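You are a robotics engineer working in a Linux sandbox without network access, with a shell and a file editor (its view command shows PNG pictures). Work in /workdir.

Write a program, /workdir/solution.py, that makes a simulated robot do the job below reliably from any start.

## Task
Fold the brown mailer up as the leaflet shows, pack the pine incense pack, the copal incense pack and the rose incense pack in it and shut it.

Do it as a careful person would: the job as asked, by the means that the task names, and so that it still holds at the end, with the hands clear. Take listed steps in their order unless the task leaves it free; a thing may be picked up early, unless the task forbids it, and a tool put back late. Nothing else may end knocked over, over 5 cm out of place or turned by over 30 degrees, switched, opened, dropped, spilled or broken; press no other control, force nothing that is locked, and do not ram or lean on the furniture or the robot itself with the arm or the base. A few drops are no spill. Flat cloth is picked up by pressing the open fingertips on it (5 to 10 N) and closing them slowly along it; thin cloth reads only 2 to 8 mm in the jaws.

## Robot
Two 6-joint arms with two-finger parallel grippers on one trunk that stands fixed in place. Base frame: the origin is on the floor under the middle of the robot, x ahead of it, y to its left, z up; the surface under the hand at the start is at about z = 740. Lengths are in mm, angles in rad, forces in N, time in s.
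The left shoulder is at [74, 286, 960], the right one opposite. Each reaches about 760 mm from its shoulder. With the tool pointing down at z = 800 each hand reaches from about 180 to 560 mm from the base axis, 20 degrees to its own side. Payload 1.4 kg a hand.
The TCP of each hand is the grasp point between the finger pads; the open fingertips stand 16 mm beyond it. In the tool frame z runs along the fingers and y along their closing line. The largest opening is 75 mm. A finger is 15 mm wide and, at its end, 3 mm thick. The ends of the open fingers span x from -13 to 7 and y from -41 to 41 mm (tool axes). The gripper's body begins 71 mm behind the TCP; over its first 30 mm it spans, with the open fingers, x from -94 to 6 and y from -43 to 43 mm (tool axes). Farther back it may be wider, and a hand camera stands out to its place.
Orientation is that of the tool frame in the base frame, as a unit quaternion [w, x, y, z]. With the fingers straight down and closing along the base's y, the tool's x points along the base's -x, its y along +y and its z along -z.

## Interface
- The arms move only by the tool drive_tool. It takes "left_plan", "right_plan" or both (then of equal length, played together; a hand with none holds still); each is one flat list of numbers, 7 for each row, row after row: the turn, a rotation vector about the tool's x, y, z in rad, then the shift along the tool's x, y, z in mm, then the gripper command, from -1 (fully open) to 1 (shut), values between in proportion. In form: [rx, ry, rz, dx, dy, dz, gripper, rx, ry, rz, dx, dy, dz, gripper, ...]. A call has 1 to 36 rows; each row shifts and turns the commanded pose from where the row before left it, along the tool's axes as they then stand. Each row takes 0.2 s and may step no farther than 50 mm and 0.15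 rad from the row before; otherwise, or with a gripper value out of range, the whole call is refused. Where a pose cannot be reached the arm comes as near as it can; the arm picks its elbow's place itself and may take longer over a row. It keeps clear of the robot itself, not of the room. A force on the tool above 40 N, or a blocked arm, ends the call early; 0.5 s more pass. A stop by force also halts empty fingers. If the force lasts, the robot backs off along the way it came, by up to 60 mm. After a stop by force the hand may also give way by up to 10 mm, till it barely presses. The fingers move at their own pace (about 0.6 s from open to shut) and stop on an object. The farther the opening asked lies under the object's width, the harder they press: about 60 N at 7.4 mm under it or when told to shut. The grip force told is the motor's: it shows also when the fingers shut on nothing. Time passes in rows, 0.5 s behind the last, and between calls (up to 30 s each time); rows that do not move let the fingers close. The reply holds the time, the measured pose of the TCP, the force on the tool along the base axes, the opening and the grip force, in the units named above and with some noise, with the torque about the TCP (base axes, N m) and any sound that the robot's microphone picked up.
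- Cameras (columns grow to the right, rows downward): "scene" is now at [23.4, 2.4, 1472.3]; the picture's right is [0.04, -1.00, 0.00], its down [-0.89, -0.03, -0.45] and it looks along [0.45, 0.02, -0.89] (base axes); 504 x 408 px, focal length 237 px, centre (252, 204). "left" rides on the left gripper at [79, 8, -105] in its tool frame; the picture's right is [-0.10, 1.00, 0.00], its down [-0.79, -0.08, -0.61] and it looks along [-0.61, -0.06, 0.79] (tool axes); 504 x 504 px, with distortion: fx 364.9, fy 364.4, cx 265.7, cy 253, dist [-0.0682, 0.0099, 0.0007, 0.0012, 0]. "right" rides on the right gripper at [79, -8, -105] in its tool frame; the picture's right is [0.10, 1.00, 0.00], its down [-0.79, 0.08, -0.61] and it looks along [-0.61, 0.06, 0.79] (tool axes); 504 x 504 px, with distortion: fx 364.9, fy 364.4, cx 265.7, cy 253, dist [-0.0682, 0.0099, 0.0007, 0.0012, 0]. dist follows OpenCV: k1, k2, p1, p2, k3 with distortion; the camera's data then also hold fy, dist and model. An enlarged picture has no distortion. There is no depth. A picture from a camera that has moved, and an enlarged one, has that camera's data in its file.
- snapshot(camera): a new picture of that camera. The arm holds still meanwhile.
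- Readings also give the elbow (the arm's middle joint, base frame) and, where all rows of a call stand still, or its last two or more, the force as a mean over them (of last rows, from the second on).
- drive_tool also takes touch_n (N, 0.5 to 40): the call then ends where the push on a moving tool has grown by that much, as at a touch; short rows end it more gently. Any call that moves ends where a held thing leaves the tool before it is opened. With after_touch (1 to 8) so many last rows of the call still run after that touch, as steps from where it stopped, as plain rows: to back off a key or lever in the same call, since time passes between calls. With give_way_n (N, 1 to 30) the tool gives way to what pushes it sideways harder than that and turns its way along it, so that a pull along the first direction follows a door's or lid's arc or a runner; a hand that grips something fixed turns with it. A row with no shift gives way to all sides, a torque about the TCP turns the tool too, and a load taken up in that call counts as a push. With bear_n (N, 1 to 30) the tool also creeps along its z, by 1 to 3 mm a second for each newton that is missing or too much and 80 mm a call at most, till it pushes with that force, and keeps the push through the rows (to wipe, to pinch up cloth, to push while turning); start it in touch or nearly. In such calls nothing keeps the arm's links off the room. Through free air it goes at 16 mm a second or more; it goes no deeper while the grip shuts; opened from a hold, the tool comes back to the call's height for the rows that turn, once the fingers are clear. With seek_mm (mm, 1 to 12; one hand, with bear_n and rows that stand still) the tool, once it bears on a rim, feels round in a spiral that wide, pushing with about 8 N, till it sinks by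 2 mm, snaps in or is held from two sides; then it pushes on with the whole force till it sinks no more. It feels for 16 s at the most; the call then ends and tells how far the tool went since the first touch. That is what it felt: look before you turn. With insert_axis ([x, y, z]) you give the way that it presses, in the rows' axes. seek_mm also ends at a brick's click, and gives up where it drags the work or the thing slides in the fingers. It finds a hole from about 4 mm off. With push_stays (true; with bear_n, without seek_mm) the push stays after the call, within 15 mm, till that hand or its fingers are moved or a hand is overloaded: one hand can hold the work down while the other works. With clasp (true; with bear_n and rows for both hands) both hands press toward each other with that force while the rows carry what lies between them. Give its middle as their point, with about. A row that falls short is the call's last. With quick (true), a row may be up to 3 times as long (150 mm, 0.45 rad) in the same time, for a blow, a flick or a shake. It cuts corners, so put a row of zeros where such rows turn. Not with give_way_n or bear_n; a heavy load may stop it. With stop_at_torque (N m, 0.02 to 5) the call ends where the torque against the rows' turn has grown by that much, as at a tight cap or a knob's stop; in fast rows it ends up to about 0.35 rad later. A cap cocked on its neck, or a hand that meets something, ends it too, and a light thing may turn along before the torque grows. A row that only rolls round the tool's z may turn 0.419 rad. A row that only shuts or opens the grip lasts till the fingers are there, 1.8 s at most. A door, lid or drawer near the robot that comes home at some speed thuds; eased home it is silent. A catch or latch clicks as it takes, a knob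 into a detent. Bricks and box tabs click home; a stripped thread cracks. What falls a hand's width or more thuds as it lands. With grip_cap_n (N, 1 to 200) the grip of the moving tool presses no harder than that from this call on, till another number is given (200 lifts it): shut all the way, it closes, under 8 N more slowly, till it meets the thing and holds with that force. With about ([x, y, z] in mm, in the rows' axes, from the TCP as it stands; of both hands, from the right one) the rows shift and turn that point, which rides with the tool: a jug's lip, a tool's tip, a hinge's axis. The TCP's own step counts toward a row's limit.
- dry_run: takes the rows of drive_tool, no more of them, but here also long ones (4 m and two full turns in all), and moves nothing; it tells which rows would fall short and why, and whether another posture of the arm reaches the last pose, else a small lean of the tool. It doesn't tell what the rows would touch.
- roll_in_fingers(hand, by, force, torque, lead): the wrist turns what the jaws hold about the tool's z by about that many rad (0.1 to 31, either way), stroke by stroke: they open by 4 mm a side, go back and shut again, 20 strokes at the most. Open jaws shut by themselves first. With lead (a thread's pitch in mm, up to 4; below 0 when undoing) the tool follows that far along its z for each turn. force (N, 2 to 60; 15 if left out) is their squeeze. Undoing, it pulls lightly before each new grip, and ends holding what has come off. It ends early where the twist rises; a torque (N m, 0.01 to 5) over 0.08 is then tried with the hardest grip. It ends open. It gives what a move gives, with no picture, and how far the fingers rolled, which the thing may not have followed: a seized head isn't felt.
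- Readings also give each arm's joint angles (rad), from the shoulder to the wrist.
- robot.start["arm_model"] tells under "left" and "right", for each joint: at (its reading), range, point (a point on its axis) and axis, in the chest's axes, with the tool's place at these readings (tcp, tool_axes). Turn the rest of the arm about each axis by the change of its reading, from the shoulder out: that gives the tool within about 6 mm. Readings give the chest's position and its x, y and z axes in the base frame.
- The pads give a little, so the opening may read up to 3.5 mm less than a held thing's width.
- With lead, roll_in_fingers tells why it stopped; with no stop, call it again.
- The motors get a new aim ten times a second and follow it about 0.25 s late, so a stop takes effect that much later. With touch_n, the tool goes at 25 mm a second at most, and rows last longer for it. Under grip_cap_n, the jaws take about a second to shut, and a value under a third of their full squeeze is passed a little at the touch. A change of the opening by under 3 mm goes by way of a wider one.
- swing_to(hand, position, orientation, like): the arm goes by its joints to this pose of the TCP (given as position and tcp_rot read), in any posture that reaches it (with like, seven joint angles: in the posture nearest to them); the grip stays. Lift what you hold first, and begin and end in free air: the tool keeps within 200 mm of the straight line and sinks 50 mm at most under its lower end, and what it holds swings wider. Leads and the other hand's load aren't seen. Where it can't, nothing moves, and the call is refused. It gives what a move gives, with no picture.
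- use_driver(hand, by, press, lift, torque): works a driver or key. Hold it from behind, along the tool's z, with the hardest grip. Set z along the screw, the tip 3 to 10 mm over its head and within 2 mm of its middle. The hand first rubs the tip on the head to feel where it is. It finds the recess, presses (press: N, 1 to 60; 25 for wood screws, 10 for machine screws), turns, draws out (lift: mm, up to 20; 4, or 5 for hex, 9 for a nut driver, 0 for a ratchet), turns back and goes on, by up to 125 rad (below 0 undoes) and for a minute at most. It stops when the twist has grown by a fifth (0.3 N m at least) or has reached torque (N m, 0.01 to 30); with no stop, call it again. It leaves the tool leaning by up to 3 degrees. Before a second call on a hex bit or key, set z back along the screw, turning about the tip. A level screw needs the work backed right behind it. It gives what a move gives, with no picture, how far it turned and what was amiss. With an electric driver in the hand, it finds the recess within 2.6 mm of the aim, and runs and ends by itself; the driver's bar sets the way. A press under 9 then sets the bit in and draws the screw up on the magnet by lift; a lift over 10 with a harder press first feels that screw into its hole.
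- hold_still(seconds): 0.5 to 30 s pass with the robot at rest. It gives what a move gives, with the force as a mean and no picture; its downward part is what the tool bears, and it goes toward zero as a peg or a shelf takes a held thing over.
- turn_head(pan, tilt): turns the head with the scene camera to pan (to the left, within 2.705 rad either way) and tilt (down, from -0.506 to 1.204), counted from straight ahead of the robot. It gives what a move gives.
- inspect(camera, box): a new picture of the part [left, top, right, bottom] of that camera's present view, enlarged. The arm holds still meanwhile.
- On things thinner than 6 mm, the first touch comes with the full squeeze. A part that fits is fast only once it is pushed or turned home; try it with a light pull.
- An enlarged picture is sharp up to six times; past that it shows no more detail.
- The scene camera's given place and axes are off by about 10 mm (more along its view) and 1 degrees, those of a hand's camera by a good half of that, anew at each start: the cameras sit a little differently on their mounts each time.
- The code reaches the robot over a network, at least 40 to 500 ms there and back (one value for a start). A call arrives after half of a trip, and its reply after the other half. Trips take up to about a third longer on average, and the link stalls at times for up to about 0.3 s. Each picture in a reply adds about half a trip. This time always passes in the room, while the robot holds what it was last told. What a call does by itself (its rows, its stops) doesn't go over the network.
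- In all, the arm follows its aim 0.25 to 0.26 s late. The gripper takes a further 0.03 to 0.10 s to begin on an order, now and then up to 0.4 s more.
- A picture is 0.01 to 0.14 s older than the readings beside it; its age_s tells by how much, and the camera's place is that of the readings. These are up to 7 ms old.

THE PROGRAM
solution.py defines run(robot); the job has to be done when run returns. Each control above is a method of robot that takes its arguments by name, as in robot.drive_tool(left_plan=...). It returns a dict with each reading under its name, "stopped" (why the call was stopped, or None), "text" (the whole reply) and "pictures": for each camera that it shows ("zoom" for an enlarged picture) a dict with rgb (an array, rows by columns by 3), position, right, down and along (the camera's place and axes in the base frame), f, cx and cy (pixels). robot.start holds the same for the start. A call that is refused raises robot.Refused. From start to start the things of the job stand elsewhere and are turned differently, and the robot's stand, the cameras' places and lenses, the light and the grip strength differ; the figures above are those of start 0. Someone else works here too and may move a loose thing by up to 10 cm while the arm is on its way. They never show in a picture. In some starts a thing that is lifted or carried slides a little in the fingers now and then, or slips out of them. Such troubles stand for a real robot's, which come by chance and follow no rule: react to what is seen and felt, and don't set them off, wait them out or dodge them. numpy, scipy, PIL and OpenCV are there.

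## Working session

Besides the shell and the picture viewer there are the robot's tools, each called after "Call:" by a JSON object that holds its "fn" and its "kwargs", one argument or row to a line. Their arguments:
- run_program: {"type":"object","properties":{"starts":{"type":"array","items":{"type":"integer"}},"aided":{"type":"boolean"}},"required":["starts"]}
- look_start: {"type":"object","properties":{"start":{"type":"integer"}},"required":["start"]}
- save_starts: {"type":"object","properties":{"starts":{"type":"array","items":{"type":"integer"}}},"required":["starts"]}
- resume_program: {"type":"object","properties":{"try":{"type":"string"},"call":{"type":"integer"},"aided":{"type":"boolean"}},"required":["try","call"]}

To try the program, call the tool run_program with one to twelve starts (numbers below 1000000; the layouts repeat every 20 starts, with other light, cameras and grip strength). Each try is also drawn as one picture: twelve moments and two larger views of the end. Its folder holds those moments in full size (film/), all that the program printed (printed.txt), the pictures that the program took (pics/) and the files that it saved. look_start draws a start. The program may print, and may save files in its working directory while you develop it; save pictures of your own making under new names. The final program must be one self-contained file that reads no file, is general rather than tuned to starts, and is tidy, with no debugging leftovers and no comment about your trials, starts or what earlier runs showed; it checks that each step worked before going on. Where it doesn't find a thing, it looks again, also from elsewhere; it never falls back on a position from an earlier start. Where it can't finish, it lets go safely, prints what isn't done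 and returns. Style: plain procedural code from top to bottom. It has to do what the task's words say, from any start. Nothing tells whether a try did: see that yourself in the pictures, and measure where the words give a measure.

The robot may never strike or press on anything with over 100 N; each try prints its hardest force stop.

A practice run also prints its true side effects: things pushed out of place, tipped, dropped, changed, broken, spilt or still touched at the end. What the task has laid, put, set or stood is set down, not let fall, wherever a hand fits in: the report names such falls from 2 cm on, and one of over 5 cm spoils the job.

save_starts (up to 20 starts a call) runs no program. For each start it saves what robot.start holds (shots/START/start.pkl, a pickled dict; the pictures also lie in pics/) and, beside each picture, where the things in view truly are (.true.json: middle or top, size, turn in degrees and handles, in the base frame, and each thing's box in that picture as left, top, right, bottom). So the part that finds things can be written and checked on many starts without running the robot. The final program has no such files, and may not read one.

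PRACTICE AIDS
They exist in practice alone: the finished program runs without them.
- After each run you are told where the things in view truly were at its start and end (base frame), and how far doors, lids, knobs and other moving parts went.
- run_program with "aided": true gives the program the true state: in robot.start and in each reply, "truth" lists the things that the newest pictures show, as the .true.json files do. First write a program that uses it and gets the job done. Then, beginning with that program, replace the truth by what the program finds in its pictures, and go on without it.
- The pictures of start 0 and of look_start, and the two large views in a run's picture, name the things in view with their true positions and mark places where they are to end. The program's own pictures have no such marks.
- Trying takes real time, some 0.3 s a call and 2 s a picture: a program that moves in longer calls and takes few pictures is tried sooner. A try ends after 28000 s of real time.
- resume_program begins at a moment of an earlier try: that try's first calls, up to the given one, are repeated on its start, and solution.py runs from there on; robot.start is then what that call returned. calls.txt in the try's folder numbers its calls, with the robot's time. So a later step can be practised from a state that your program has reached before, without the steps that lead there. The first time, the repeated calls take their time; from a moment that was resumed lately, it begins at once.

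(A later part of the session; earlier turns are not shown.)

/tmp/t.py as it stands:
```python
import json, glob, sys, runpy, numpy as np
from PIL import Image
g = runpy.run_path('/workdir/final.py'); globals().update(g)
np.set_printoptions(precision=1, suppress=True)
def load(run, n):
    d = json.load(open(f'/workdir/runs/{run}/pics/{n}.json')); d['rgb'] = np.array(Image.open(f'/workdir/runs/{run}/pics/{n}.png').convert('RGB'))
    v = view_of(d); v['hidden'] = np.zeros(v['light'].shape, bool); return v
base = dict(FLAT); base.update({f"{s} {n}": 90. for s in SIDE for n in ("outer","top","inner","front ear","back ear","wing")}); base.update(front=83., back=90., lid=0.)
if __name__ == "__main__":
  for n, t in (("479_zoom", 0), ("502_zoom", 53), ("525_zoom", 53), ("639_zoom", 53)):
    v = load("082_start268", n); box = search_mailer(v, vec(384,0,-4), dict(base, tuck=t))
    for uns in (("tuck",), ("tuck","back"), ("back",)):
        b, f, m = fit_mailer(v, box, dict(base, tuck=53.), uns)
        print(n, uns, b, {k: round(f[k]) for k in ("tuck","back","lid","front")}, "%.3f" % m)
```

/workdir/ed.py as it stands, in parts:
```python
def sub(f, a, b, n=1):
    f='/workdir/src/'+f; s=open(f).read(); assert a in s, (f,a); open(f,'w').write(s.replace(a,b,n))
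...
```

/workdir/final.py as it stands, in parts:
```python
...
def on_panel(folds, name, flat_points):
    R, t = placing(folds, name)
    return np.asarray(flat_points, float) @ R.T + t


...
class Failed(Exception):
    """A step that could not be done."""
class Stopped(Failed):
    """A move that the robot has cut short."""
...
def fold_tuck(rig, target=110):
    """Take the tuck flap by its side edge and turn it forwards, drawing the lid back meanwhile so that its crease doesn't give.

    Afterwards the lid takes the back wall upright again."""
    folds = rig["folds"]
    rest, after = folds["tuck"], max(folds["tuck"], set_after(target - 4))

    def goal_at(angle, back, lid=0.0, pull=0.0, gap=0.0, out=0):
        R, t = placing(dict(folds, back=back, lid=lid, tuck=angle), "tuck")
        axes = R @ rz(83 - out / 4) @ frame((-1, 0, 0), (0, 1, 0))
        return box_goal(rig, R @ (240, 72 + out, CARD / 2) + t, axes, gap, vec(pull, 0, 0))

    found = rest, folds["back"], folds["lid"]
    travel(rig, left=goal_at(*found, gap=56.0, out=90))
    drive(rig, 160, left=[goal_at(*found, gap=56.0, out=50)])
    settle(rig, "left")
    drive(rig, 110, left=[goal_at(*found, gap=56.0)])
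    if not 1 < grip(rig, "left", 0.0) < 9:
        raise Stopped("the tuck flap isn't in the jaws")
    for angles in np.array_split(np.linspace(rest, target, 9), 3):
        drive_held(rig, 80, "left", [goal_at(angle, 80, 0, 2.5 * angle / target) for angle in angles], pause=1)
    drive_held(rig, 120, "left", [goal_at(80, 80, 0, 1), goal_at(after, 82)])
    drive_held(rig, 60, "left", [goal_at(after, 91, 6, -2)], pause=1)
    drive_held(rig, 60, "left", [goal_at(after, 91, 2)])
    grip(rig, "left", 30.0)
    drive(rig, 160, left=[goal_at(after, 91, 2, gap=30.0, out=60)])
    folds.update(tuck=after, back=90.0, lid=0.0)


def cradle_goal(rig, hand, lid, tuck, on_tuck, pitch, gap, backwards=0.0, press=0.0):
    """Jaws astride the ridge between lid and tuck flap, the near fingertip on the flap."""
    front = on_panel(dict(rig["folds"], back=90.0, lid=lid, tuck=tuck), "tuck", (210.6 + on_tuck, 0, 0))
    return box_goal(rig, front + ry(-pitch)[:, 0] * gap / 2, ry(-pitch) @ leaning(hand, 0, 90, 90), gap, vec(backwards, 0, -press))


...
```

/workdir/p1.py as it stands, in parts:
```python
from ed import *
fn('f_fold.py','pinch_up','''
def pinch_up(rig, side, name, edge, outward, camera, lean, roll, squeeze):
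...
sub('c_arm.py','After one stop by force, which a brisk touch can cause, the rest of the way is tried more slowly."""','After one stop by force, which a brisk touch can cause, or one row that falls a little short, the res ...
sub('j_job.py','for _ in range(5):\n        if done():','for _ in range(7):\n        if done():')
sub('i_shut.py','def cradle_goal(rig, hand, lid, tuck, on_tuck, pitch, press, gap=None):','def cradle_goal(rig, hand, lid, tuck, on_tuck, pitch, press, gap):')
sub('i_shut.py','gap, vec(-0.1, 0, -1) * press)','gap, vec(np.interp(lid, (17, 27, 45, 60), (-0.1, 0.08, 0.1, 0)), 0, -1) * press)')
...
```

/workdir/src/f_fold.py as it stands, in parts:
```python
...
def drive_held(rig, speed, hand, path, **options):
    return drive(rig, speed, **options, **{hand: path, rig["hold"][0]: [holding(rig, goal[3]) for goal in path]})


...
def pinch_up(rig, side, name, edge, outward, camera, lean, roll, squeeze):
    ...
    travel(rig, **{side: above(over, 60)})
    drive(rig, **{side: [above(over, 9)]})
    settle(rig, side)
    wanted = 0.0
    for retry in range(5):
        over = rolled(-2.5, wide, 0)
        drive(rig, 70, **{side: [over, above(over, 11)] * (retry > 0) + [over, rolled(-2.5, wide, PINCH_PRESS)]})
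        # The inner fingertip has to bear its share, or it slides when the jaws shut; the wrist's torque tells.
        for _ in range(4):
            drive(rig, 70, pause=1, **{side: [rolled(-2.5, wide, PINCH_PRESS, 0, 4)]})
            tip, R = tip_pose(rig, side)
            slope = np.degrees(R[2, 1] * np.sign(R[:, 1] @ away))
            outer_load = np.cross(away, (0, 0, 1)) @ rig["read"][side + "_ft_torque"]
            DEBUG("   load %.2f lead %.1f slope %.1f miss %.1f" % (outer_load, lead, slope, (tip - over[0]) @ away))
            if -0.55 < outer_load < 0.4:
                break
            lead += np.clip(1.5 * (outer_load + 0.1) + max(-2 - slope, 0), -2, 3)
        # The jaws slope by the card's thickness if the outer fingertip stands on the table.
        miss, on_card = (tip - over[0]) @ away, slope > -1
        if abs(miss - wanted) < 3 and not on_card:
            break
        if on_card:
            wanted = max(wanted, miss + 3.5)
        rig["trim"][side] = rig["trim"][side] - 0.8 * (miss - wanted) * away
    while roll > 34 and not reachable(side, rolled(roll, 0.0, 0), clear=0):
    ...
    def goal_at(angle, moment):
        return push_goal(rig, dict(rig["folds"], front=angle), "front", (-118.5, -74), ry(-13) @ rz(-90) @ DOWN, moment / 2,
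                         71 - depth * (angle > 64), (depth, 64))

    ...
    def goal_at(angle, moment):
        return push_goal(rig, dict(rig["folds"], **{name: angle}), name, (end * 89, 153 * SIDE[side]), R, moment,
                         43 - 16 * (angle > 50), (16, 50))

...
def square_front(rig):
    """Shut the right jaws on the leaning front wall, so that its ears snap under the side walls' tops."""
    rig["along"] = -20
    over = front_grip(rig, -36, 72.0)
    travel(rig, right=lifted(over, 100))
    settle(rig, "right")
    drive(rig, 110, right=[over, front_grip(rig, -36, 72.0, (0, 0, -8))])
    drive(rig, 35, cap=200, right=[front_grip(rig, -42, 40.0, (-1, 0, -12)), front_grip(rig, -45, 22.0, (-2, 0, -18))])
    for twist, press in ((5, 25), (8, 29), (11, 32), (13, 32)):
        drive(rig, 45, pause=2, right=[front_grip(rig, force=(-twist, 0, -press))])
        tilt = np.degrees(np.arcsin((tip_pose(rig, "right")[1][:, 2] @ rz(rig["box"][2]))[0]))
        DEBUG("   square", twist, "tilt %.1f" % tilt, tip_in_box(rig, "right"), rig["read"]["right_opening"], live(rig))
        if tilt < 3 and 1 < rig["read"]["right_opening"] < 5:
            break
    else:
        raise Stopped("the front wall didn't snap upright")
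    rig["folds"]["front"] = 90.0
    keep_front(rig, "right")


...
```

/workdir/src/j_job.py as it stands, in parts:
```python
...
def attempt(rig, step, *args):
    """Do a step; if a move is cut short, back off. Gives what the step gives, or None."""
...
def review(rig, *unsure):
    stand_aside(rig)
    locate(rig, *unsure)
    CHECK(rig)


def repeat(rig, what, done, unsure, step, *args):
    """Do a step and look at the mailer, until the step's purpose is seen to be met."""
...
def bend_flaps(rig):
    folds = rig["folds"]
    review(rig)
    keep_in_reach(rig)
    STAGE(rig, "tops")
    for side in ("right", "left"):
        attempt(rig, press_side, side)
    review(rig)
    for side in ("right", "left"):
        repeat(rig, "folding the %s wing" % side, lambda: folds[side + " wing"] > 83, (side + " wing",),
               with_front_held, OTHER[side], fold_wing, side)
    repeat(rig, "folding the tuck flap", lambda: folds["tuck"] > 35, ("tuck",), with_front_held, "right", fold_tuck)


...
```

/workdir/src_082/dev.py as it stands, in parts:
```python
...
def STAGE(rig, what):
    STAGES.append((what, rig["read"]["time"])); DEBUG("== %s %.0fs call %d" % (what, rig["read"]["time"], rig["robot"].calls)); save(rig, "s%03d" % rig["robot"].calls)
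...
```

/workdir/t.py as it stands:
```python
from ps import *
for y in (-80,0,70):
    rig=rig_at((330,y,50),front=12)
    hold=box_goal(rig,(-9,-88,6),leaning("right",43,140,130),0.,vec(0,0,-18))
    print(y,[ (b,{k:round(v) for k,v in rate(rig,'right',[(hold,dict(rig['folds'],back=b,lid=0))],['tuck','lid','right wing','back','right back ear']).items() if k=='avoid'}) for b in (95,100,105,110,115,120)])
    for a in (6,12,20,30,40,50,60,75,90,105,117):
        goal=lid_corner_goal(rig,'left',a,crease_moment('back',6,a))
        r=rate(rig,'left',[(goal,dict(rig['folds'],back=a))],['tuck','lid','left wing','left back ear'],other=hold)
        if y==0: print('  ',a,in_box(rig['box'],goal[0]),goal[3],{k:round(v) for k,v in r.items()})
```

View /tmp/a.png

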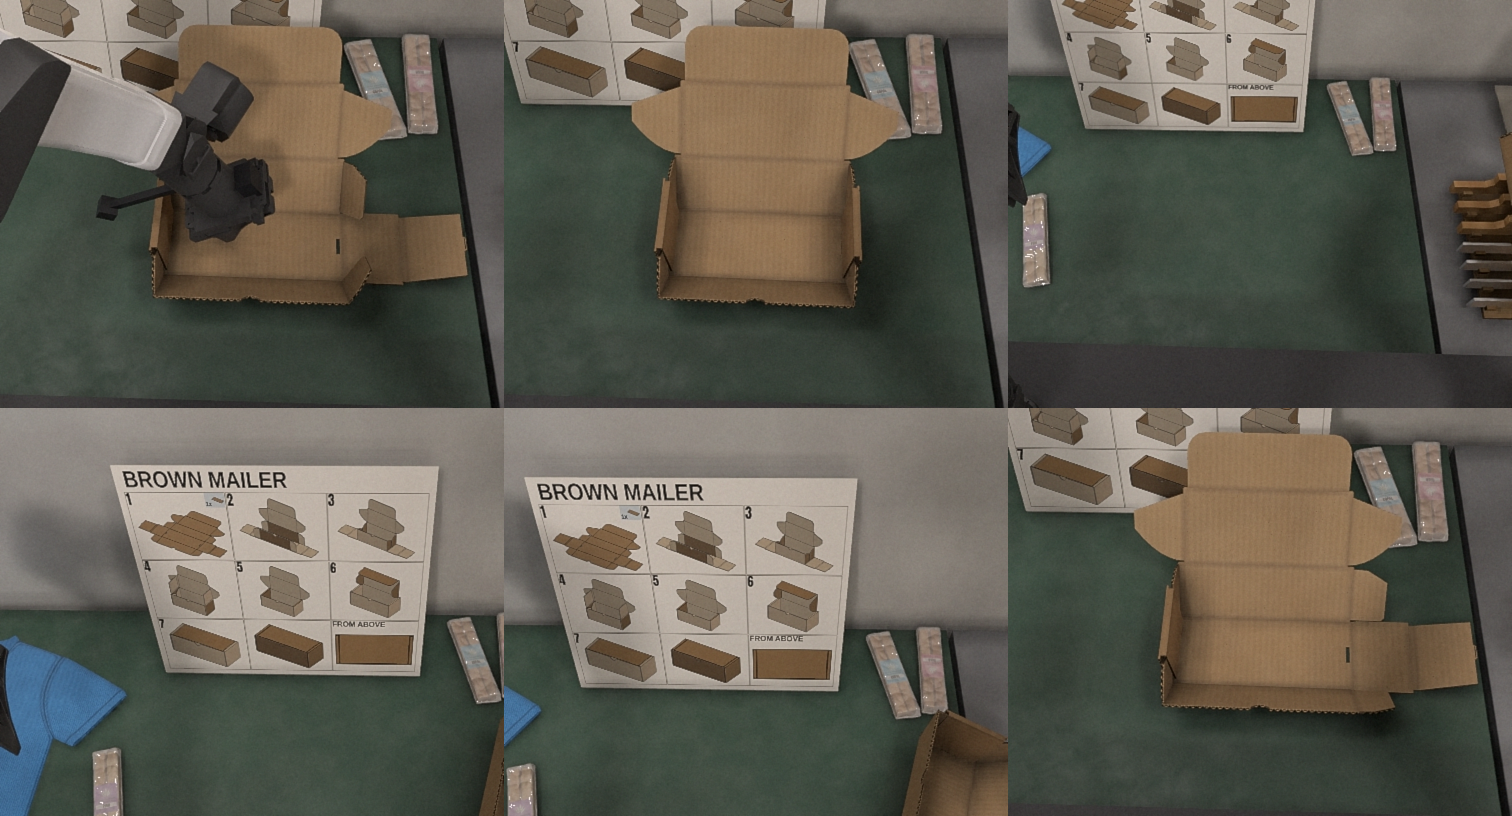

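```bash
cd /workdir && sed -i 's/^if __name__ == "__main__":/if True:/' /tmp/t.py && python3 /tmp/t.py; ls runs/078_start162/*.pkl | tr '\n' ' '; sed -n 88,104p runs/078_start162/debug.txt | cut -c1-210; grep -h "square 5 tilt" runs/07[89]_start*/debug.txt runs/08[01]_start*/debug.txt | sed -E 's/ (L|R)[a-zA-Z]+=[-0-9.]+//g' | cut -c1-100 | head -48
```

```text
479_zoom ('tuck',) [355.9   4.9  -4.3] {'tuck': -4, 'back': 89, 'lid': -1, 'front': 82} 0.009
479_zoom ('tuck', 'back') [356.2   4.7  -4.4] {'tuck': -6, 'back': 89, 'lid': 0, 'front': 82} 0.007
479_zoom ('back',) [358.4   5.4  -4.5] {'tuck': 67, 'back': 66, 'lid': 1, 'front': 86} 0.000
502_zoom ('tuck',) [354.8   6.2  -4.1] {'tuck': 53, 'back': 86, 'lid': 0, 'front': 83} 0.002
502_zoom ('tuck', 'back') [355.1   6.1  -4. ] {'tuck': 52, 'back': 86, 'lid': 0, 'front': 83} 0.002
502_zoom ('back',) [355.   6.  -4.] {'tuck': 52, 'back': 86, 'lid': 0, 'front': 83} 0.003
525_zoom ('tuck',) [353.4   6.9  -3.8] {'tuck': 7, 'back': 92, 'lid': 2, 'front': 80} 0.019
525_zoom ('tuck', 'back') [353.5   6.8  -3.7] {'tuck': 8, 'back': 92, 'lid': 1, 'front': 80} 0.018
525_zoom ('back',) [354.6   7.3  -3.9] {'tuck': 58, 'back': 81, 'lid': 1, 'front': 82} 0.002
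639_zoom ('tuck',) [352.    8.7  -5.6] {'tuck': 17, 'back': 89, 'lid': -1, 'front': 80} 0.022
639_zoom ('tuck', 'back') [353.4   8.3  -5.4] {'tuck': 6, 'back': 91, 'lid': 1, 'front': 80} 0.019
639_zoom ('back',) [354.9   9.1  -5.5] {'tuck': 53, 'back': 79, 'lid': 0, 'front': 83} 0.002
runs/078_start162/kept.pkl runs/078_start162/log.pkl runs/078_start162/s079.pkl runs/078_start162/s088.pkl runs/078_start162/s099.pkl runs/078_start162/s133.pkl runs/078_start162/s156.pkl runs/078_start162/s169.pkl runs/078_start162/s183.pkl runs/078_start162/s197.pkl runs/078_start162/s234.pkl runs/078_start162/s269.pkl    !! 462s heard: click
   press 26 [ -28.8 -112.8    6.1] [-2.0, 0.2, 23.7] B=45.9 F=47.6 Lbe=87.8 Li=88.5 Lo=87.9 Lt=90.9 Rbe=88.8 Rfe=88.8 Ri=97.1 Ro=89.2 Rt=83.4 | 382 -4 741 yaw -91 tilt 0
   locate [-0.4 -0.3  0.4] {'front': 47, 'back': 51, 'lid': -6} missed 0.000
   true Lfe=87.8 Lo=87.9 Lt=90.9 Rfe=87.8 Rt=82.2 | 382 -4 741 yaw -91 tilt 0 | mine [377.8   2.   -0. ]
== squaring the walls 470s call 269
   square 5 tilt -1.5 [-59.  -20.4  -0.8] 6.5 B=46.2 F=84.3 Lfe=89.3 Li=97.8 Lo=89.6 Lt=81.6 Rbe=89.1 Rfe=89.3 Ri=99.1 Ro=89.6 Rt=80.2 | 378 -4 741 yaw -91 tilt 0
   square 8 tilt -1.9 [-62.  -19.7  -1.9] 6.4 B=46.2 F=84.4 Lfe=89.3 Li=97.8 Lo=89.6 Lt=81.6 Rbe=89.1 Rfe=89.3 Ri=99.1 Ro=89.6 Rt=80.2 | 378 -4 741 yaw -91 tilt 0
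   square 11 tilt -2.5 [-64.7 -20.8  -5.7] 6.5 B=46.2 F=84.4 Lfe=89.3 Li=97.8 Lo=89.6 Lt=81.6 Rbe=89.1 Rfe=89.3 Ri=99.1 Ro=89.6 Rt=80.2 | 378 -4 741 yaw -91 tilt 0
   square 13 tilt -2.5 [-65.7 -20.4  -5.6] 6.5 B=46.2 F=84.4 Lfe=89.3 Li=97.8 Lo=89.6 Lt=81.6 Rbe=89.1 Rfe=89.3 Ri=99.1 Ro=89.6 Rt=80.2 | 378 -4 741 yaw -91 tilt 0
STOPPED square_walls the front wall didn't snap upright
 left aim [-47.9 339.2 160. ] at [-48.  338.3 160.8] F [-0.1, -0.6, 0.5] gap 0.0  
 right aim [-47.5 -20.    5. ] at [-65.7 -20.4  -5.6] F [9.3, 4.2, 27.9] gap 6.5  
   locate [0. 0. 0.] {'back': 51, 'lid': -6} missed 0.479
   locate [338.  -29.4 -87.9] {'back': 51, 'lid': -6} missed 0.000
   true B=46.2 F=79.5 Lfe=89.3 Li=98.0 Lo=89.5 Lt=81.3 Rbe=89.1 Rfe=89.3 Ri=99.5 Ro=89.5 Rt=79.8 | 351 -362 867 yaw 179 tilt 53 | mine [715.8 -27.4 -87.9]
FAILED toppled ([('squaring the walls', 469.5)], ['square_tray:2032', 'repeat:1920', 'review:1910', 'CHECK:2215'])
   square 5 tilt -1.5 [-59.  -20.4  -0.8] 6.5 B=46.2 F=84.3 | 378 -4 741 yaw -91 tilt 0
   square 5 tilt -1.6 [-59.8 -21.5  -1.7] 2.2 B=44.8 F=89.7 | 380 4 741 yaw -90 tilt 0
   square 5 tilt 0.2 [-55.7 -21.7   0. ] 2.7 B=46.4 F=85.6 | 382 21 741 yaw -89 tilt 0
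   square 5 tilt -0.4 [-57.8 -20.5  -1.8] 3.9 B=46.4 F=86.0 | 372 53 741 yaw -90 tilt 0
   square 5 tilt -1.1 [-58.8 -20.6   0.2] 2.1 B=46.1 F=89.5 | 374 -42 741 yaw -90 tilt 0
   square 5 tilt -1.2 [-58.9 -21.1   0.1] 3.2 B=46.3 F=86.5 | 385 -83 741 yaw -89 tilt 0
   square 5 tilt 0.4 [-53.2 -22.1  -0.4] 2.7 B=46.3 F=86.2 | 380 -42 741 yaw -90 tilt 0
   square 5 tilt -0.8 [-57.6 -19.9  -1.8] 3.2 B=45.1 F=86.5 | 372 48 741 yaw -89 tilt 0
   square 5 tilt 1.1 [-53.2 -19.1   0.3] 4.2 B=45.5 F=84.3 | 377 57 741 yaw -91 tilt 0
   square 5 tilt 0.6 [-51.1 -19.    1.6] 2.1 B=45.8 F=87.9 | 368 -11 741 yaw -90 tilt 0
   square 5 tilt 0.2 [-53.7 -20.1   1. ] 3.4 B=47.1 F=85.5 | 381 24 741 yaw -88 tilt 0
   square 5 tilt -0.1 [-56.7 -20.6  -0.2] 3.8 B=45.3 F=85.4 | 387 -44 741 yaw -90 tilt 0
   square 5 tilt -1.3 [-57.8 -20.8  -0.9] 2.3 B=47.4 F=89.6 | 380 -8 741 yaw -91 tilt 0
   square 5 tilt -0.2 [-57.  -20.1  -1.4] 3.4 B=46.4 F=85.6 | 385 19 741 yaw -89 tilt 0
   square 5 tilt 0.4 [-54.1 -20.    0.7] 3.0 B=46.0 F=85.8 | 372 16 741 yaw -90 tilt 0
   square 5 tilt -0.4 [-58.2 -19.5  -0.3] 3.9 B=46.2 F=85.7 | 375 16 741 yaw -90 tilt 0
   square 5 tilt -0.0 [-54.8 -19.   -0.4] 3.4 B=46.4 F=85.7 | 381 48 741 yaw -90 tilt 0
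   square 5 tilt -0.5 [-57.9 -21.2  -1.1] 2.7 B=46.4 F=86.8 | 381 24 741 yaw -88 tilt 0
   square 5 tilt 0.1 [-56.7 -22.3  -1.3] 2.3 B=46.0 F=88.1 | 380 38 741 yaw -89 tilt 0
   square 5 tilt -0.7 [-57.  -20.6   0.2] 2.9 B=44.7 F=86.7 | 371 -55 741 yaw -89 tilt 0
   square 5 tilt 0.9 [-54.7 -19.1  -0.8] 3.1 B=45.9 F=84.8 | 374 51 741 yaw -89 tilt 0
   square 5 tilt -1.6 [-59.2 -20.4  -0.8] 2.9 B=45.2 F=88.0 | 379 -53 741 yaw -90 tilt 0
   square 5 tilt -1.1 [-59.7 -21.3  -1.4] 3.4 B=45.7 F=86.8 | 379 -22 741 yaw -90 tilt 0
   square 5 tilt -0.6 [-58.4 -22.   -0.7] 2.2 B=47.4 F=88.9 | 380 7 741 yaw -91 tilt 0
   square 5 tilt 0.5 [-52.2 -22.7   0.8] 2.9 B=46.5 F=85.9 | 374 11 741 yaw -90 tilt 0
   square 5 tilt 0.5 [-55.1 -18.7  -0.6] 3.4 B=47.1 F=85.3 | 386 58 741 yaw -89 tilt 0
   square 5 tilt 1.7 [-52.3 -19.4  -0.7] 3.0 B=45.9 F=84.4 | 377 52 741 yaw -89 tilt 0
   square 5 tilt -0.4 [-56.3 -19.1   0.3] 3.4 B=44.0 F=86.1 | 376 -65 741 yaw -90 tilt 0
   square 5 tilt -1.2 [-58.  -21.8   0.4] 3.5 B=44.9 F=86.5 | 379 -73 741 yaw -90 tilt 0
   square 5 tilt -0.9 [-55.3 -23.9  -0. ] 3.5 B=46.7 F=86.6 | 383 -41 741 yaw -90 tilt 0
   square 5 tilt 1.2 [-53.4 -19.4   0.2] 3.6 B=46.3 F=84.5 | 375 55 741 yaw -90 tilt 0
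   square 5 tilt 0.8 [-52.  -19.1   1.2] 2.0 B=47.9 F=87.8 | 371 -10 741 yaw -90 tilt 0
   square 5 tilt -0.6 [-56.8 -19.6   0.1] 3.1 B=45.1 F=86.2 | 385 -45 741 yaw -90 tilt 0
   square 5 tilt -1.6 [-56.7 -22.2   0.8] 3.2 B=45.5 F=87.3 | 386 -77 741 yaw -90 tilt 0
   square 5 tilt -0.7 [-56.5 -19.8  -1. ] 4.4 B=46.6 F=85.3 | 381 17 741 yaw -90 tilt 0
   square 5 tilt -0.4 [-57.2 -22.6  -0.6] 3.1 B=46.1 F=86.2 | 366 22 741 yaw -91 tilt 0
   square 5 tilt -1.1 [-60.  -20.6  -2. ] 3.4 B=46.1 F=86.8 | 379 18 741 yaw -90 tilt 0
   square 5 tilt 0.5 [-55.9 -19.6  -0.8] 2.1 B=46.6 F=87.4 | 383 18 741 yaw -89 tilt 0
   square 5 tilt 0.3 [-54.2 -16.9  -0.8] 3.3 B=45.0 F=85.4 | 382 22 741 yaw -89 tilt 0
   square 5 tilt -0.8 [-57.6 -20.5   0.3] 3.2 B=45.1 F=86.7 | 372 -57 741 yaw -89 tilt 0
   square 5 tilt -0.1 [-57.7 -19.5  -2. ] 3.2 B=45.6 F=85.7 | 371 49 741 yaw -90 tilt 0
   square 5 tilt 0.5 [-54.4 -20.5   0.2] 3.5 B=47.4 F=85.3 | 378 50 741 yaw -89 tilt 0
   square 5 tilt -1.0 [-57.5 -18.9  -1. ] 3.4 B=47.5 F=86.4 | 381 -24 741 yaw -90 tilt 0
   square 5 tilt -0.1 [-57.6 -21.1  -0.2] 3.4 B=45.9 F=85.4 | 376 -41 741 yaw -90 tilt 0
```

```bash
cd /workdir && cp final.py final_082.py && cat > /tmp/p.py <<'E'
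from ed import *
sub('f_fold.py','''    for twist, press in ((5, 25), (8, 29), (11, 32), (13, 32)):''','''    for twist, press in ((5, 25), (8, 25)):''')
sub('f_fold.py','''        if tilt < 3 and 1 < rig["read"]["right_opening"] < 5:''','''        if tilt < 4 and 1 < rig["read"]["right_opening"] < 11:''')
sub('i_shut.py','''    drive_held(rig, 120, "left", [goal_at(80, 80, 0, 1), goal_at(after, 82)])
''','''    if rig["read"]["left_opening"] < 1:
        raise Stopped("the tuck flap has slipped from the jaws")
    drive_held(rig, 120, "left", [goal_at(80, 80, 0, 1), goal_at(after, 82)])
''')
sub('i_shut.py','''    front = on_panel(dict(rig["folds"], back=90.0, lid=lid, tuck=tuck), "tuck", (210.6 + on_tuck, 0, 0))''',
'''    back = np.interp(lid, (0, 17), (np.clip(rig["folds"]["back"], 78, 90), 90))
    front = on_panel(dict(rig["folds"], back=back, lid=lid, tuck=tuck), "tuck", (210.6 + on_tuck, 0, 0))''')
sub('j_job.py','''    repeat(rig, "folding the tuck flap", lambda: folds["tuck"] > 35, ("tuck",), with_front_held, "right", fold_tuck)
''','''    for _ in range(4):
        STAGE(rig, "folding the tuck flap")
        attempt(rig, with_front_held, "right", fold_tuck)
        # A flat flap looks like a folded one on a leaning lid, so a fold that the jaws have felt to its end is trusted.
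        review(rig, "back" if folds["tuck"] > 35 else "tuck")
        if folds["tuck"] > 35:
            return
    raise Failed("the tuck flap could not be folded")
''')
E
PYTHONPATH=. python3 /tmp/p.py; grep -h "   tuck " runs/08[01]_start*/debug.txt | awk -F']' '{print $2}' | awk '{print $1}' | sort -n | uniq -c; ./mk.sh e.py; cp -r src src_083
```

```text
      9 2.0
     16 2.1
     17 2.2
      8 2.3
      5 2.4
      4 2.5
      2 2.6
      2 2.7
      2 2.8
      1 2.9
```

Call:
{"fn": "run_program", "kwargs": {
  "starts": [261,268,162],
  "aided": true
}}

```text
start 261: the program ran to its end; ended at 1004 s after 499 calls; force stops 0; side effects: none; picture: runs/083_start261/film.png
truly, at the start (base frame, mm): brown mailer middle [293.0, 70.0, 741.0], turned -98.0 degrees; pine incense pack middle [364.0, 391.0, 748.0], turned -75.0 degrees; brown mailer inside top [297.0, 69.0, 743.0], turned -98.0 degrees; copal incense pack middle [475.0, -159.0, 748.0], turned -84.0 degrees; rose incense pack middle [424.0, -254.0, 748.0], turned 80.0 degrees; brown mailer right back ear middle [355.0, -72.0, 741.0], turned to 0.0 degrees (shut 90.0, open 0.0); brown mailer left back ear middle [393.0, 187.0, 741.0], turned to 0.0 degrees (shut 90.0, open 0.0); brown mailer left outer wall middle [315.0, 217.0, 741.0], turned to -0.0 degrees (shut 90.0, open 0.0); brown mailer right outer wall middle [272.0, -78.0, 741.0], turned to -0.0 degrees (shut 90.0, open 0.0); brown mailer right wall top middle [266.0, -116.0, 741.0], turned to -0.0 degrees (shut 90.0, open 0.0); brown mailer left wall top middle [320.0, 255.0, 741.0], turned to -0.0 degrees (shut 90.0, open 0.0); brown mailer right inner wall middle [261.0, -154.0, 741.0], turned to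 -0.0 degrees (shut 90.0, open 0.0); brown mailer left inner wall middle [326.0, 293.0, 741.0], turned to -0.0 degrees (shut 90.0, open 0.0); brown mailer right lid wing middle [437.0, -80.0, 741.0], turned to 0.0 degrees (shut 90.0, open 0.0); brown mailer left front ear middle [231.0, 211.0, 741.0], turned to -0.0 degrees (shut 90.0, open 0.0); brown mailer left lid wing middle [473.0, 173.0, 741.0], turned to 0.0 degrees (shut 90.0, open 0.0)
truly, at the end (base frame, mm): brown mailer middle [378.0, -9.0, 741.0], turned -96.0 degrees; pine incense pack middle [388.0, -5.0, 751.0], turned 174.0 degrees; copal incense pack middle [380.0, -7.0, 767.0], turned -7.0 degrees; rose incense pack middle [383.0, -4.0, 783.0], turned 170.0 degrees; mould wall middle [327.0, -405.0, 763.0], turned -90.0 degrees; mould wall middle [358.0, -405.0, 763.0], turned -90.0 degrees; mould wall middle [296.0, -405.0, 763.0], turned -90.0 degrees; rammer middle [396.0, -405.0, 771.0], turned -90.0 degrees; mould wall middle [265.0, -405.0, 763.0], turned -90.0 degrees; parts rack middle [370.0, -405.0, 749.0], turned -90.0 degrees; rammer middle [436.0, -405.0, 771.0], turned -90.0 degrees; rammer middle [476.0, -405.0, 771.0], turned -90.0 degrees; brown mailer right wall top middle [365.0, -119.0, 813.0], turned to 85.8 degrees (shut 90.0, open 0.0); brown mailer left wall top middle [390.0, 100.0, 813.0], turned to 88.3 degrees (shut 90.0, open 0.0); brown mailer right outer wall middle [365.0, -122.0, 777.0], turned to 89.6 degrees (shut 90.0, open 0.0); brown mailer left front ear middle [359.0, 104.0, 778.0], turned to 89.3 degrees (shut 90.0, open 0.0)
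truly, parts that move: brown mailer right back ear turns from 90 (shut) to 0 (open) degrees: 0 at the start, -0.4 to 116.5 on the way, 89.4 at the end; brown mailer left back ear turns from 90 (shut) to 0 (open) degrees: 0 at the start, 0 to 108.8 on the way, 89.4 at the end; brown mailer left outer wall turns from 90 (shut) to 0 (open) degrees: -0 at the start, -0.1 to 90.1 on the way, 89.6 at the end; brown mailer right outer wall turns from 90 (shut) to 0 (open) degrees: -0 at the start, -0.2 to 90.1 on the way, 89.6 at the end; brown mailer right wall top turns from 90 (shut) to 0 (open) degrees: -0 at the start, -3.7 to 92.9 on the way, 85.8 at the end; brown mailer left wall top turns from 90 (shut) to 0 (open) degrees: -0 at the start, -2.5 to 89.1 on the way, 88.3 at the end; brown mailer right inner wall turns from 90 (shut) to 0 (open) degrees: -0 at the start, -0 to 148.5 on the way, 93.6 at the end; brown mailer left inner wall turns from 90 (shut) to 0 (open) degrees: -0 at the start, -0 to 149.6 on the way, 91.2 at the end
The mailer is folded, packed and shut.

start 268: the program ran to its end; ended at 824 s after 381 calls; force stops 1, the hardest at 40 N; side effects: none; picture: runs/083_start268/film.png
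truly, at the start (base frame, mm): brown mailer middle [307.0, 23.0, 741.0], turned -80.0 degrees; pine incense pack middle [469.0, 274.0, 748.0], turned -106.0 degrees; brown mailer inside top [311.0, 24.0, 743.0], turned -80.0 degrees; copal incense pack middle [509.0, -172.0, 748.0], turned -78.0 degrees; rose incense pack middle [535.0, -289.0, 748.0], turned 65.0 degrees; brown mailer left outer wall middle [280.0, 170.0, 741.0], turned to -0.0 degrees (shut 90.0, open 0.0); brown mailer left back ear middle [364.0, 166.0, 741.0], turned to 0.0 degrees (shut 90.0, open 0.0); mould wall middle [315.0, -455.0, 763.0], turned -90.0 degrees; brown mailer left wall top middle [273.0, 208.0, 741.0], turned to -0.0 degrees (shut 90.0, open 0.0); mould wall middle [346.0, -455.0, 763.0], turned -90.0 degrees; brown mailer left front ear middle [203.0, 137.0, 741.0], turned to -0.0 degrees (shut 90.0, open 0.0); brown mailer left inner wall middle [267.0, 245.0, 741.0], turned to -0.0 degrees (shut 90.0, open 0.0); brown mailer back wall middle [388.0, 38.0, 741.0], turned to -0.0 degrees (shut 90.0, open 0.0); mould wall middle [377.0, -455.0, 763.0], turned -90.0 degrees; brown mailer left lid wing middle [445.0, 178.0, 741.0], turned to 0.0 degrees (shut 90.0, open 0.0); brown mailer front wall middle [225.0, 8.0, 741.0], turned to -0.0 degrees (shut 90.0, open 0.0)
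truly, at the end (base frame, mm): brown mailer middle [411.0, 8.0, 788.0], turned -97.0 degrees; pine incense pack middle [425.0, 6.0, 762.0], turned 173.0 degrees; brown mailer inside top [413.0, 8.0, 785.0], turned -97.0 degrees; copal incense pack middle [385.0, 6.0, 748.0], turned -6.0 degrees; rose incense pack middle [535.0, -289.0, 748.0], turned 65.0 degrees; mould wall middle [315.0, -455.0, 763.0], turned -90.0 degrees; mould wall middle [346.0, -455.0, 763.0], turned -90.0 degrees; mould wall middle [377.0, -455.0, 763.0], turned -90.0 degrees; mould wall middle [408.0, -455.0, 763.0], turned -90.0 degrees; rammer middle [446.0, -455.0, 771.0], turned -90.0 degrees; parts rack middle [420.0, -455.0, 749.0], turned -90.0 degrees; rammer middle [486.0, -455.0, 771.0], turned -90.0 degrees; rammer middle [526.0, -455.0, 771.0], turned -90.0 degrees; blue t-shirt middle [489.0, 640.0, 742.0], its own corners (two of the hem, then the upper outer ends) [[229.0, 822.0, 742.0], [229.0, 458.0, 743.0], [616.0, 366.0, 743.0], [616.0, 915.0, 743.0]], the middle of its top edge [713.0, 640.0, 742.0], 100% lying open; brown mailer right outer wall middle [433.0, -109.0, 794.0], turned to 89.7 degrees (shut 90.0, open 0.0); brown mailer left front ear middle [455.0, 114.0, 826.0], turned to 89.3 degrees (shut 90.0, open 0.0)
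truly, parts that move: brown mailer left outer wall turns from 90 (shut) to 0 (open) degrees: -0 at the start, -0.2 to 90.2 on the way, 89.7 at the end; brown mailer left back ear turns from 90 (shut) to 0 (open) degrees: 0 at the start, 0 to 119.7 on the way, 89.4 at the end; brown mailer left wall top turns from 90 (shut) to 0 (open) degrees: -0 at the start, -3.3 to 89.8 on the way, 80.4 at the end; brown mailer left front ear turns from 90 (shut) to 0 (open) degrees: -0 at the start, -0 to 114.2 on the way, 89.3 at the end; brown mailer left inner wall turns from 90 (shut) to 0 (open) degrees: -0 at the start, -0 to 144.1 on the way, 98.9 at the end; brown mailer back wall turns from 90 (shut) to 0 (open) degrees: -0 at the start, -0.4 to 105.2 on the way, 89.7 at the end; brown mailer left lid wing turns from 90 (shut) to 0 (open) degrees: 0 at the start, 0 to 0.1 on the way, 0 at the end; brown mailer front wall turns from 90 (shut) to 0 (open) degrees: -0 at the start, -0 to 107.5 on the way, 79.6 at the end
Stopped: the mailer isn't seen in the shape that it should have
Not done: packing the incense, folding the wings and the tuck flap, shutting the lid

start 162: the program ran to its end; ended at 882 s after 498 calls; force stops 0; side effects: none; picture: runs/083_start162/film.png
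truly, at the start (base frame, mm): brown mailer middle [278.0, -76.0, 741.0], turned -118.0 degrees; pine incense pack middle [237.0, 232.0, 748.0], turned -112.0 degrees; brown mailer inside top [282.0, -78.0, 743.0], turned -118.0 degrees; copal incense pack middle [495.0, -312.0, 748.0], turned 92.0 degrees; rose incense pack middle [464.0, -369.0, 748.0], turned -91.0 degrees; brown mailer left front ear middle [267.0, 77.0, 741.0], turned to -0.0 degrees (shut 90.0, open 0.0); brown mailer right back ear middle [290.0, -230.0, 741.0], turned to 0.0 degrees (shut 90.0, open 0.0); brown mailer right lid wing middle [364.0, -265.0, 741.0], turned to 0.0 degrees (shut 90.0, open 0.0); brown mailer left outer wall middle [347.0, 56.0, 741.0], turned to -0.0 degrees (shut 90.0, open 0.0); brown mailer front wall middle [205.0, -38.0, 741.0], turned to -0.0 degrees (shut 90.0, open 0.0); brown mailer left wall top middle [365.0, 90.0, 741.0], turned to -0.0 degrees (shut 90.0, open 0.0); brown mailer right outer wall middle [210.0, -208.0, 741.0], turned to -0.0 degrees (shut 90.0, open 0.0); brown mailer right wall top middle [192.0, -243.0, 741.0], turned to -0.0 degrees (shut 90.0, open 0.0); brown mailer back wall middle [352.0, -115.0, 741.0], turned to -0.0 degrees (shut 90.0, open 0.0); brown mailer left inner wall middle [383.0, 124.0, 741.0], turned to -0.0 degrees (shut 90.0, open 0.0); brown mailer lid middle [424.0, -152.0, 741.0], turned to -0.0 degrees (shut 90.0, open 0.0)
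truly, at the end (base frame, mm): brown mailer middle [389.0, -13.0, 741.0], turned -94.0 degrees; pine incense pack middle [396.0, -21.0, 751.0], turned 178.0 degrees; brown mailer inside top [393.0, -13.0, 743.0], turned -94.0 degrees; mould wall middle [327.0, -555.0, 763.0], turned -90.0 degrees; mould wall middle [358.0, -555.0, 763.0], turned -90.0 degrees; mould wall middle [296.0, -555.0, 763.0], turned -90.0 degrees; brown mailer right wall top middle [382.0, -123.0, 813.0], turned to 87.7 degrees (shut 90.0, open 0.0); mould wall middle [265.0, -555.0, 763.0], turned -90.0 degrees; rammer middle [396.0, -555.0, 771.0], turned -90.0 degrees; brown mailer left wall top middle [397.0, 97.0, 813.0], turned to 88.5 degrees (shut 90.0, open 0.0); parts rack middle [370.0, -555.0, 749.0], turned -90.0 degrees; brown mailer right outer wall middle [382.0, -126.0, 777.0], turned to 89.6 degrees (shut 90.0, open 0.0); brown mailer right front ear middle [352.0, -121.0, 777.0], turned to 89.4 degrees (shut 90.0, open 0.0); brown mailer left front ear middle [367.0, 99.0, 777.0], turned to 89.4 degrees (shut 90.0, open 0.0); rammer middle [436.0, -555.0, 771.0], turned -90.0 degrees; brown mailer left outer wall middle [397.0, 101.0, 777.0], turned to 89.6 degrees (shut 90.0, open 0.0)
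truly, parts that move: brown mailer left front ear turns from 90 (shut) to 0 (open) degrees: -0 at the start, -1.1 to 116.8 on the way, 89.4 at the end; brown mailer right back ear turns from 90 (shut) to 0 (open) degrees: 0 at the start, 0 to 116.6 on the way, 89.4 at the end; brown mailer right lid wing turns from 90 (shut) to 0 (open) degrees: 0 at the start, 0 to 172 on the way, 94.1 at the end; brown mailer left outer wall turns from 90 (shut) to 0 (open) degrees: -0 at the start, -0.2 to 90.2 on the way, 89.6 at the end; brown mailer front wall turns from 90 (shut) to 0 (open) degrees: -0 at the start, -0 to 110.5 on the way, 84.2 at the end; brown mailer left wall top turns from 90 (shut) to 0 (open) degrees: -0 at the start, -1.9 to 93 on the way, 88.5 at the end; brown mailer right outer wall turns from 90 (shut) to 0 (open) degrees: -0 at the start, -0.1 to 90.1 on the way, 89.6 at the end; brown mailer right wall top turns from 90 (shut) to 0 (open) degrees: -0 at the start, -1.7 to 90.6 on the way, 87.7 at the end
The mailer is folded, packed and shut.
```

```bash
cd /workdir; grep -h "square 5" runs/083_start*/debug.txt | sed -E 's/ (L|R)[a-zA-Z]+=[-0-9.]+//g' | cut -c1-100; sed -n '/== squaring the walls/,$p' runs/083_start268/debug.txt | sed -E 's/ (L|R)(be|fe|i|o|w)=[-0-9.]+//g' | cut -c1-190; sed -n 185,235p src/h_pack.py; ls runs/083_start268/pics | grep png | tail -12 | tr '\n' ' '
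```

```text
   square 5 tilt -0.4 [-58.1 -19.7  -0.5] 2.9 B=46.1 F=86.4 | 379 -27 741 yaw -91 tilt 0
   square 5 tilt -0.4 [-56.2 -20.1  -0.4] 2.2 B=45.6 F=88.4 | 383 12 741 yaw -91 tilt 0
   square 5 tilt 0.8 [-53.3 -18.4  -0.9] 3.4 B=46.8 F=85.2 | 372 52 741 yaw -88 tilt 0
== squaring the walls 595s call 276
   square 5 tilt 0.8 [-53.3 -18.4  -0.9] 3.4 B=46.8 F=85.2 Lt=81.6 Rt=80.2 | 372 52 741 yaw -88 tilt 0
   box [374.7  50.3   1.6] 3.4 B=46.8 F=85.5 Lt=81.6 Rt=80.2 | 372 52 741 yaw -88 tilt 0
   box [351.7   1.4  50. ] 2.2 B=46.8 F=87.6 Lt=81.4 Rt=79.9 | 353 2 741 yaw -40 tilt 0
      live B=76.4 F=88.4 LID=4.6 Rt=79.9 | 353 2 742 yaw -40 tilt 0
      live B=76.4 F=88.4 LID=1.0 Rt=79.9 | 353 3 741 yaw -40 tilt 0
   box [356.6   3.5  50.3] 2.2 B=76.2 F=88.5 Lt=81.3 | 356 6 741 yaw -39 tilt 0
   box [385.7   4.7 110.2] 2.2 B=76.2 F=89.5 Lt=81.1 | 385 8 741 yaw 21 tilt 0
   square 13 width 104.8 [57.7 -4.2 64.2] [-47.1  20.1   2.2] B=76.9 F=91.1 Lt=81.1 | 386 8 743 yaw 21 tilt 2
   square 18 width 103.0 [52.5 -4.8 65.2] [-50.4  20.4   2.3] B=77.1 F=91.1 Lt=80.8 | 388 4 744 yaw 20 tilt 3
   square 22 width 102.1 [51.2 -4.8 65.2] [-50.8  20.3   2.4] B=77.5 F=91.1 Lt=80.5 | 388 3 744 yaw 20 tilt 3
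   square 26 width 88.7 [37.9 -5.  65.4] [-50.8  20.5   2.4] B=91.1 F=91.1 Lt=80.5 Rt=79.4 | 389 2 743 yaw 20 tilt 2
   locate [ 4.7 -5.7 -0.1] {'back': 90, 'lid': -4} missed 0.003
   true | 389 2 741 yaw 20 tilt 0 | mine [390.4  -1.  110.1]
== turning the tray back 681s call 315
   box [391.2   2.1 110.3] 2.2 B=90.4 F=88.9 Lt=80.4 | 389 4 741 yaw 20 tilt 0
   box [386.2  -0.2  -3.4] 2.2 B=90.1 F=88.5 Lt=80.4 | 387 4 741 yaw -93 tilt 0
   locate [-1.2  2.2  0.1] {'back': 90, 'lid': 0} missed 0.000
   true Lt=80.4 Rt=79.2 | 385 5 741 yaw -93 tilt 0 | mine [384.9   2.   -3.3]
== pack 0 717s call 331
   packs [ 534.  -294.1  -25.3] 0.70 [282.9 390.9  30.2] 0.67 [ 331.3 -276.8    0. ] 0.64 [663.  -37.5 -86.8] 0.39
   locate [-0.   0.2 -0. ] {'back': 91, 'lid': 0} missed 0.000
   true  | 385 5 741 yaw -93 tilt 0 | mine [384.9   2.2  -3.3]
   pack [282.9 390.9  30.2] 0 [-1.  -0.6  0. ] 0.77
   in hand [-1.  0.  0.]
   put [ 3.9 -8.4 19. ] 35.6 B=89.9 F=79.7 Rt=79.2 | 382 5 741 yaw -93 tilt 0
== pack 1 758s call 349
   packs [ 534.1 -293.9  -25.2] 0.70 [389.8   3.1  86.9] 0.87 [ 331.3 -276.7    0. ] 0.64 [663.  -37.5 -86.8] 0.40
   locate [-5.7 -0.4 -0.8] {'back': 90, 'lid': -1} missed 0.000
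   true Rt=79.2 | 379 5 741 yaw -94 tilt 0 | mine [379.2   1.7  -4.1]
   pack [ 331.3 -276.7    0. ] 0 [-0.4  0.8  0. ] 0.71
== pack 1 779s call 359
   packs [ 534.1 -293.9  -25.2] 0.70 [390.1   3.1  86.9] 0.87 [ 353.1 -202.5    0. ] 0.75 [663.  -37.5 -86.8] 0.40
   locate [ 0.1 -0.1  0. ] {'back': 90, 'lid': -1} missed 0.000
   true Rt=79.2 | 379 5 741 yaw -94 tilt 0 | mine [379.3   1.6  -4.1]
   pack [ 353.1 -202.5    0. ] 0 [0.7 1.2 0. ] 0.73
   in hand [1. 0. 0.]
   put [ 6.9  7.9 30.1] 35.6 B=89.7 F=79.6 Lt=80.4 | 411 8 788 yaw -97 tilt 81
== pack 2 817s call 377
   packs [ 534.1 -293.9  -25.2] 0.70 [386.4   2.6  84. ] 0.76
   locate [37.1 14.9 -4.4] {'back': 87, 'lid': -6} missed 0.119
   locate [101.8  -1.2   4.7] {'back': 92, 'lid': -1} missed 0.139
FAILED the mailer isn't seen in the shape that it should have ([('pack 2', 816.8)], ['pack_all:2092', 'locate:894'])


def in_tray(rig, hand, lean, along, height, gap=0.0, press=0):
    """Jaws across the tray; the hand leans towards the front wall, so that its wrist keeps clear of the upright lid."""
    R = mirrored_axes(hand, ry(-19) @ rz(-90) @ ry(-lean) @ DOWN)
    return box_goal(rig, mirrored(hand, (5, along, height)), R, gap, vec(0, 0, -press))


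def put_pack(rig, hand, place, lean, layer):
    """Take a held pack round the lid's wing and lay it on those in the tray; if the way is barred, back where it was."""
    level = np.clip(lean, -8, 16)
    low, high = CARD + PACK[2] * layer + (15, 11, 11)[layer], 108 + 80 * sin(abs(lean - level))
    u, v, _ = in_box(rig["box"], rig["goal"][hand][0])
    start = lifted(rig["goal"][hand], 100)
    clear = moved(rig, hand, start, (0, max(290 - abs(v), 0) * (u > -70), 0))
    beside = moved(rig, hand, above(in_tray(rig, hand, level, 0, low), high), (-40, 270, 0))
    try:
        drive(rig, 180, **{hand: [start, clear]})
        travel(rig, 180, 1, **{hand: beside})
        if not holds_pack(rig, hand):
            return False
        inside = in_tray(rig, hand, level, slid_in_hand(rig, hand, lean) - PACK_OFFSET, low)
        drive(rig, 160, **{hand: [moved(rig, hand, above(inside, high), (-25, 0, 0)), above(inside, high)]})
        settle(rig, hand)
        if not holds_pack(rig, hand):
            drive(rig, 180, **{hand: [beside]})
            return False
        drive(rig, 90, **{hand: [inside]})
    except Stopped:
        drive(rig, 120, **{hand: [lifted(rig["goal"][hand], high), beside, clear]})
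        lay_pack(rig, hand, place, lean)
        return False
    DEBUG("   put", tip_in_box(rig, hand), rig["read"][hand + "_opening"], live(rig))
    held = holds_pack(rig, hand)
    grip(rig, hand, 43.0)
    out = above(rig["goal"][hand], 104)
    drive(rig, 140, **{hand: [out, moved(rig, hand, out, (-40, 0, 0)), moved(rig, hand, out, (-50, 200, 20))]})
    return held


def packs_in_tray(rig):
    """Count the packs in the tray by the height at which a fingertip meets them."""
    over = above(in_tray(rig, "left", 0, 0, 56), 104)
    beside = moved(rig, "left", over, (-40, 220, 0))
    travel(rig, left=beside)
    drive(rig, 180, left=[moved(rig, "left", over, (-25, 0, 0)), over])
    for count in (3, 2, 1, 0):
        drive(rig, 50, left=[in_tray(rig, "left", 0, 0, max(PACK[2] * count - 6, 4))])
        if tip_in_box(rig, "left")[2] > PACK[2] * count - 2 and rig["read"]["left_force"][2] > 4:
            break
    drive(rig, 140, left=[over, moved(rig, "left", over, (-40, 0, 0)), beside])
384_left.png 392_left.png 400_zoom.png 401_zoom.png 403_right.png 410_zoom.png 411_zoom.png 413_right.png 422_right.png 429_zoom.png 430_zoom.png 431_zoom.png 
```

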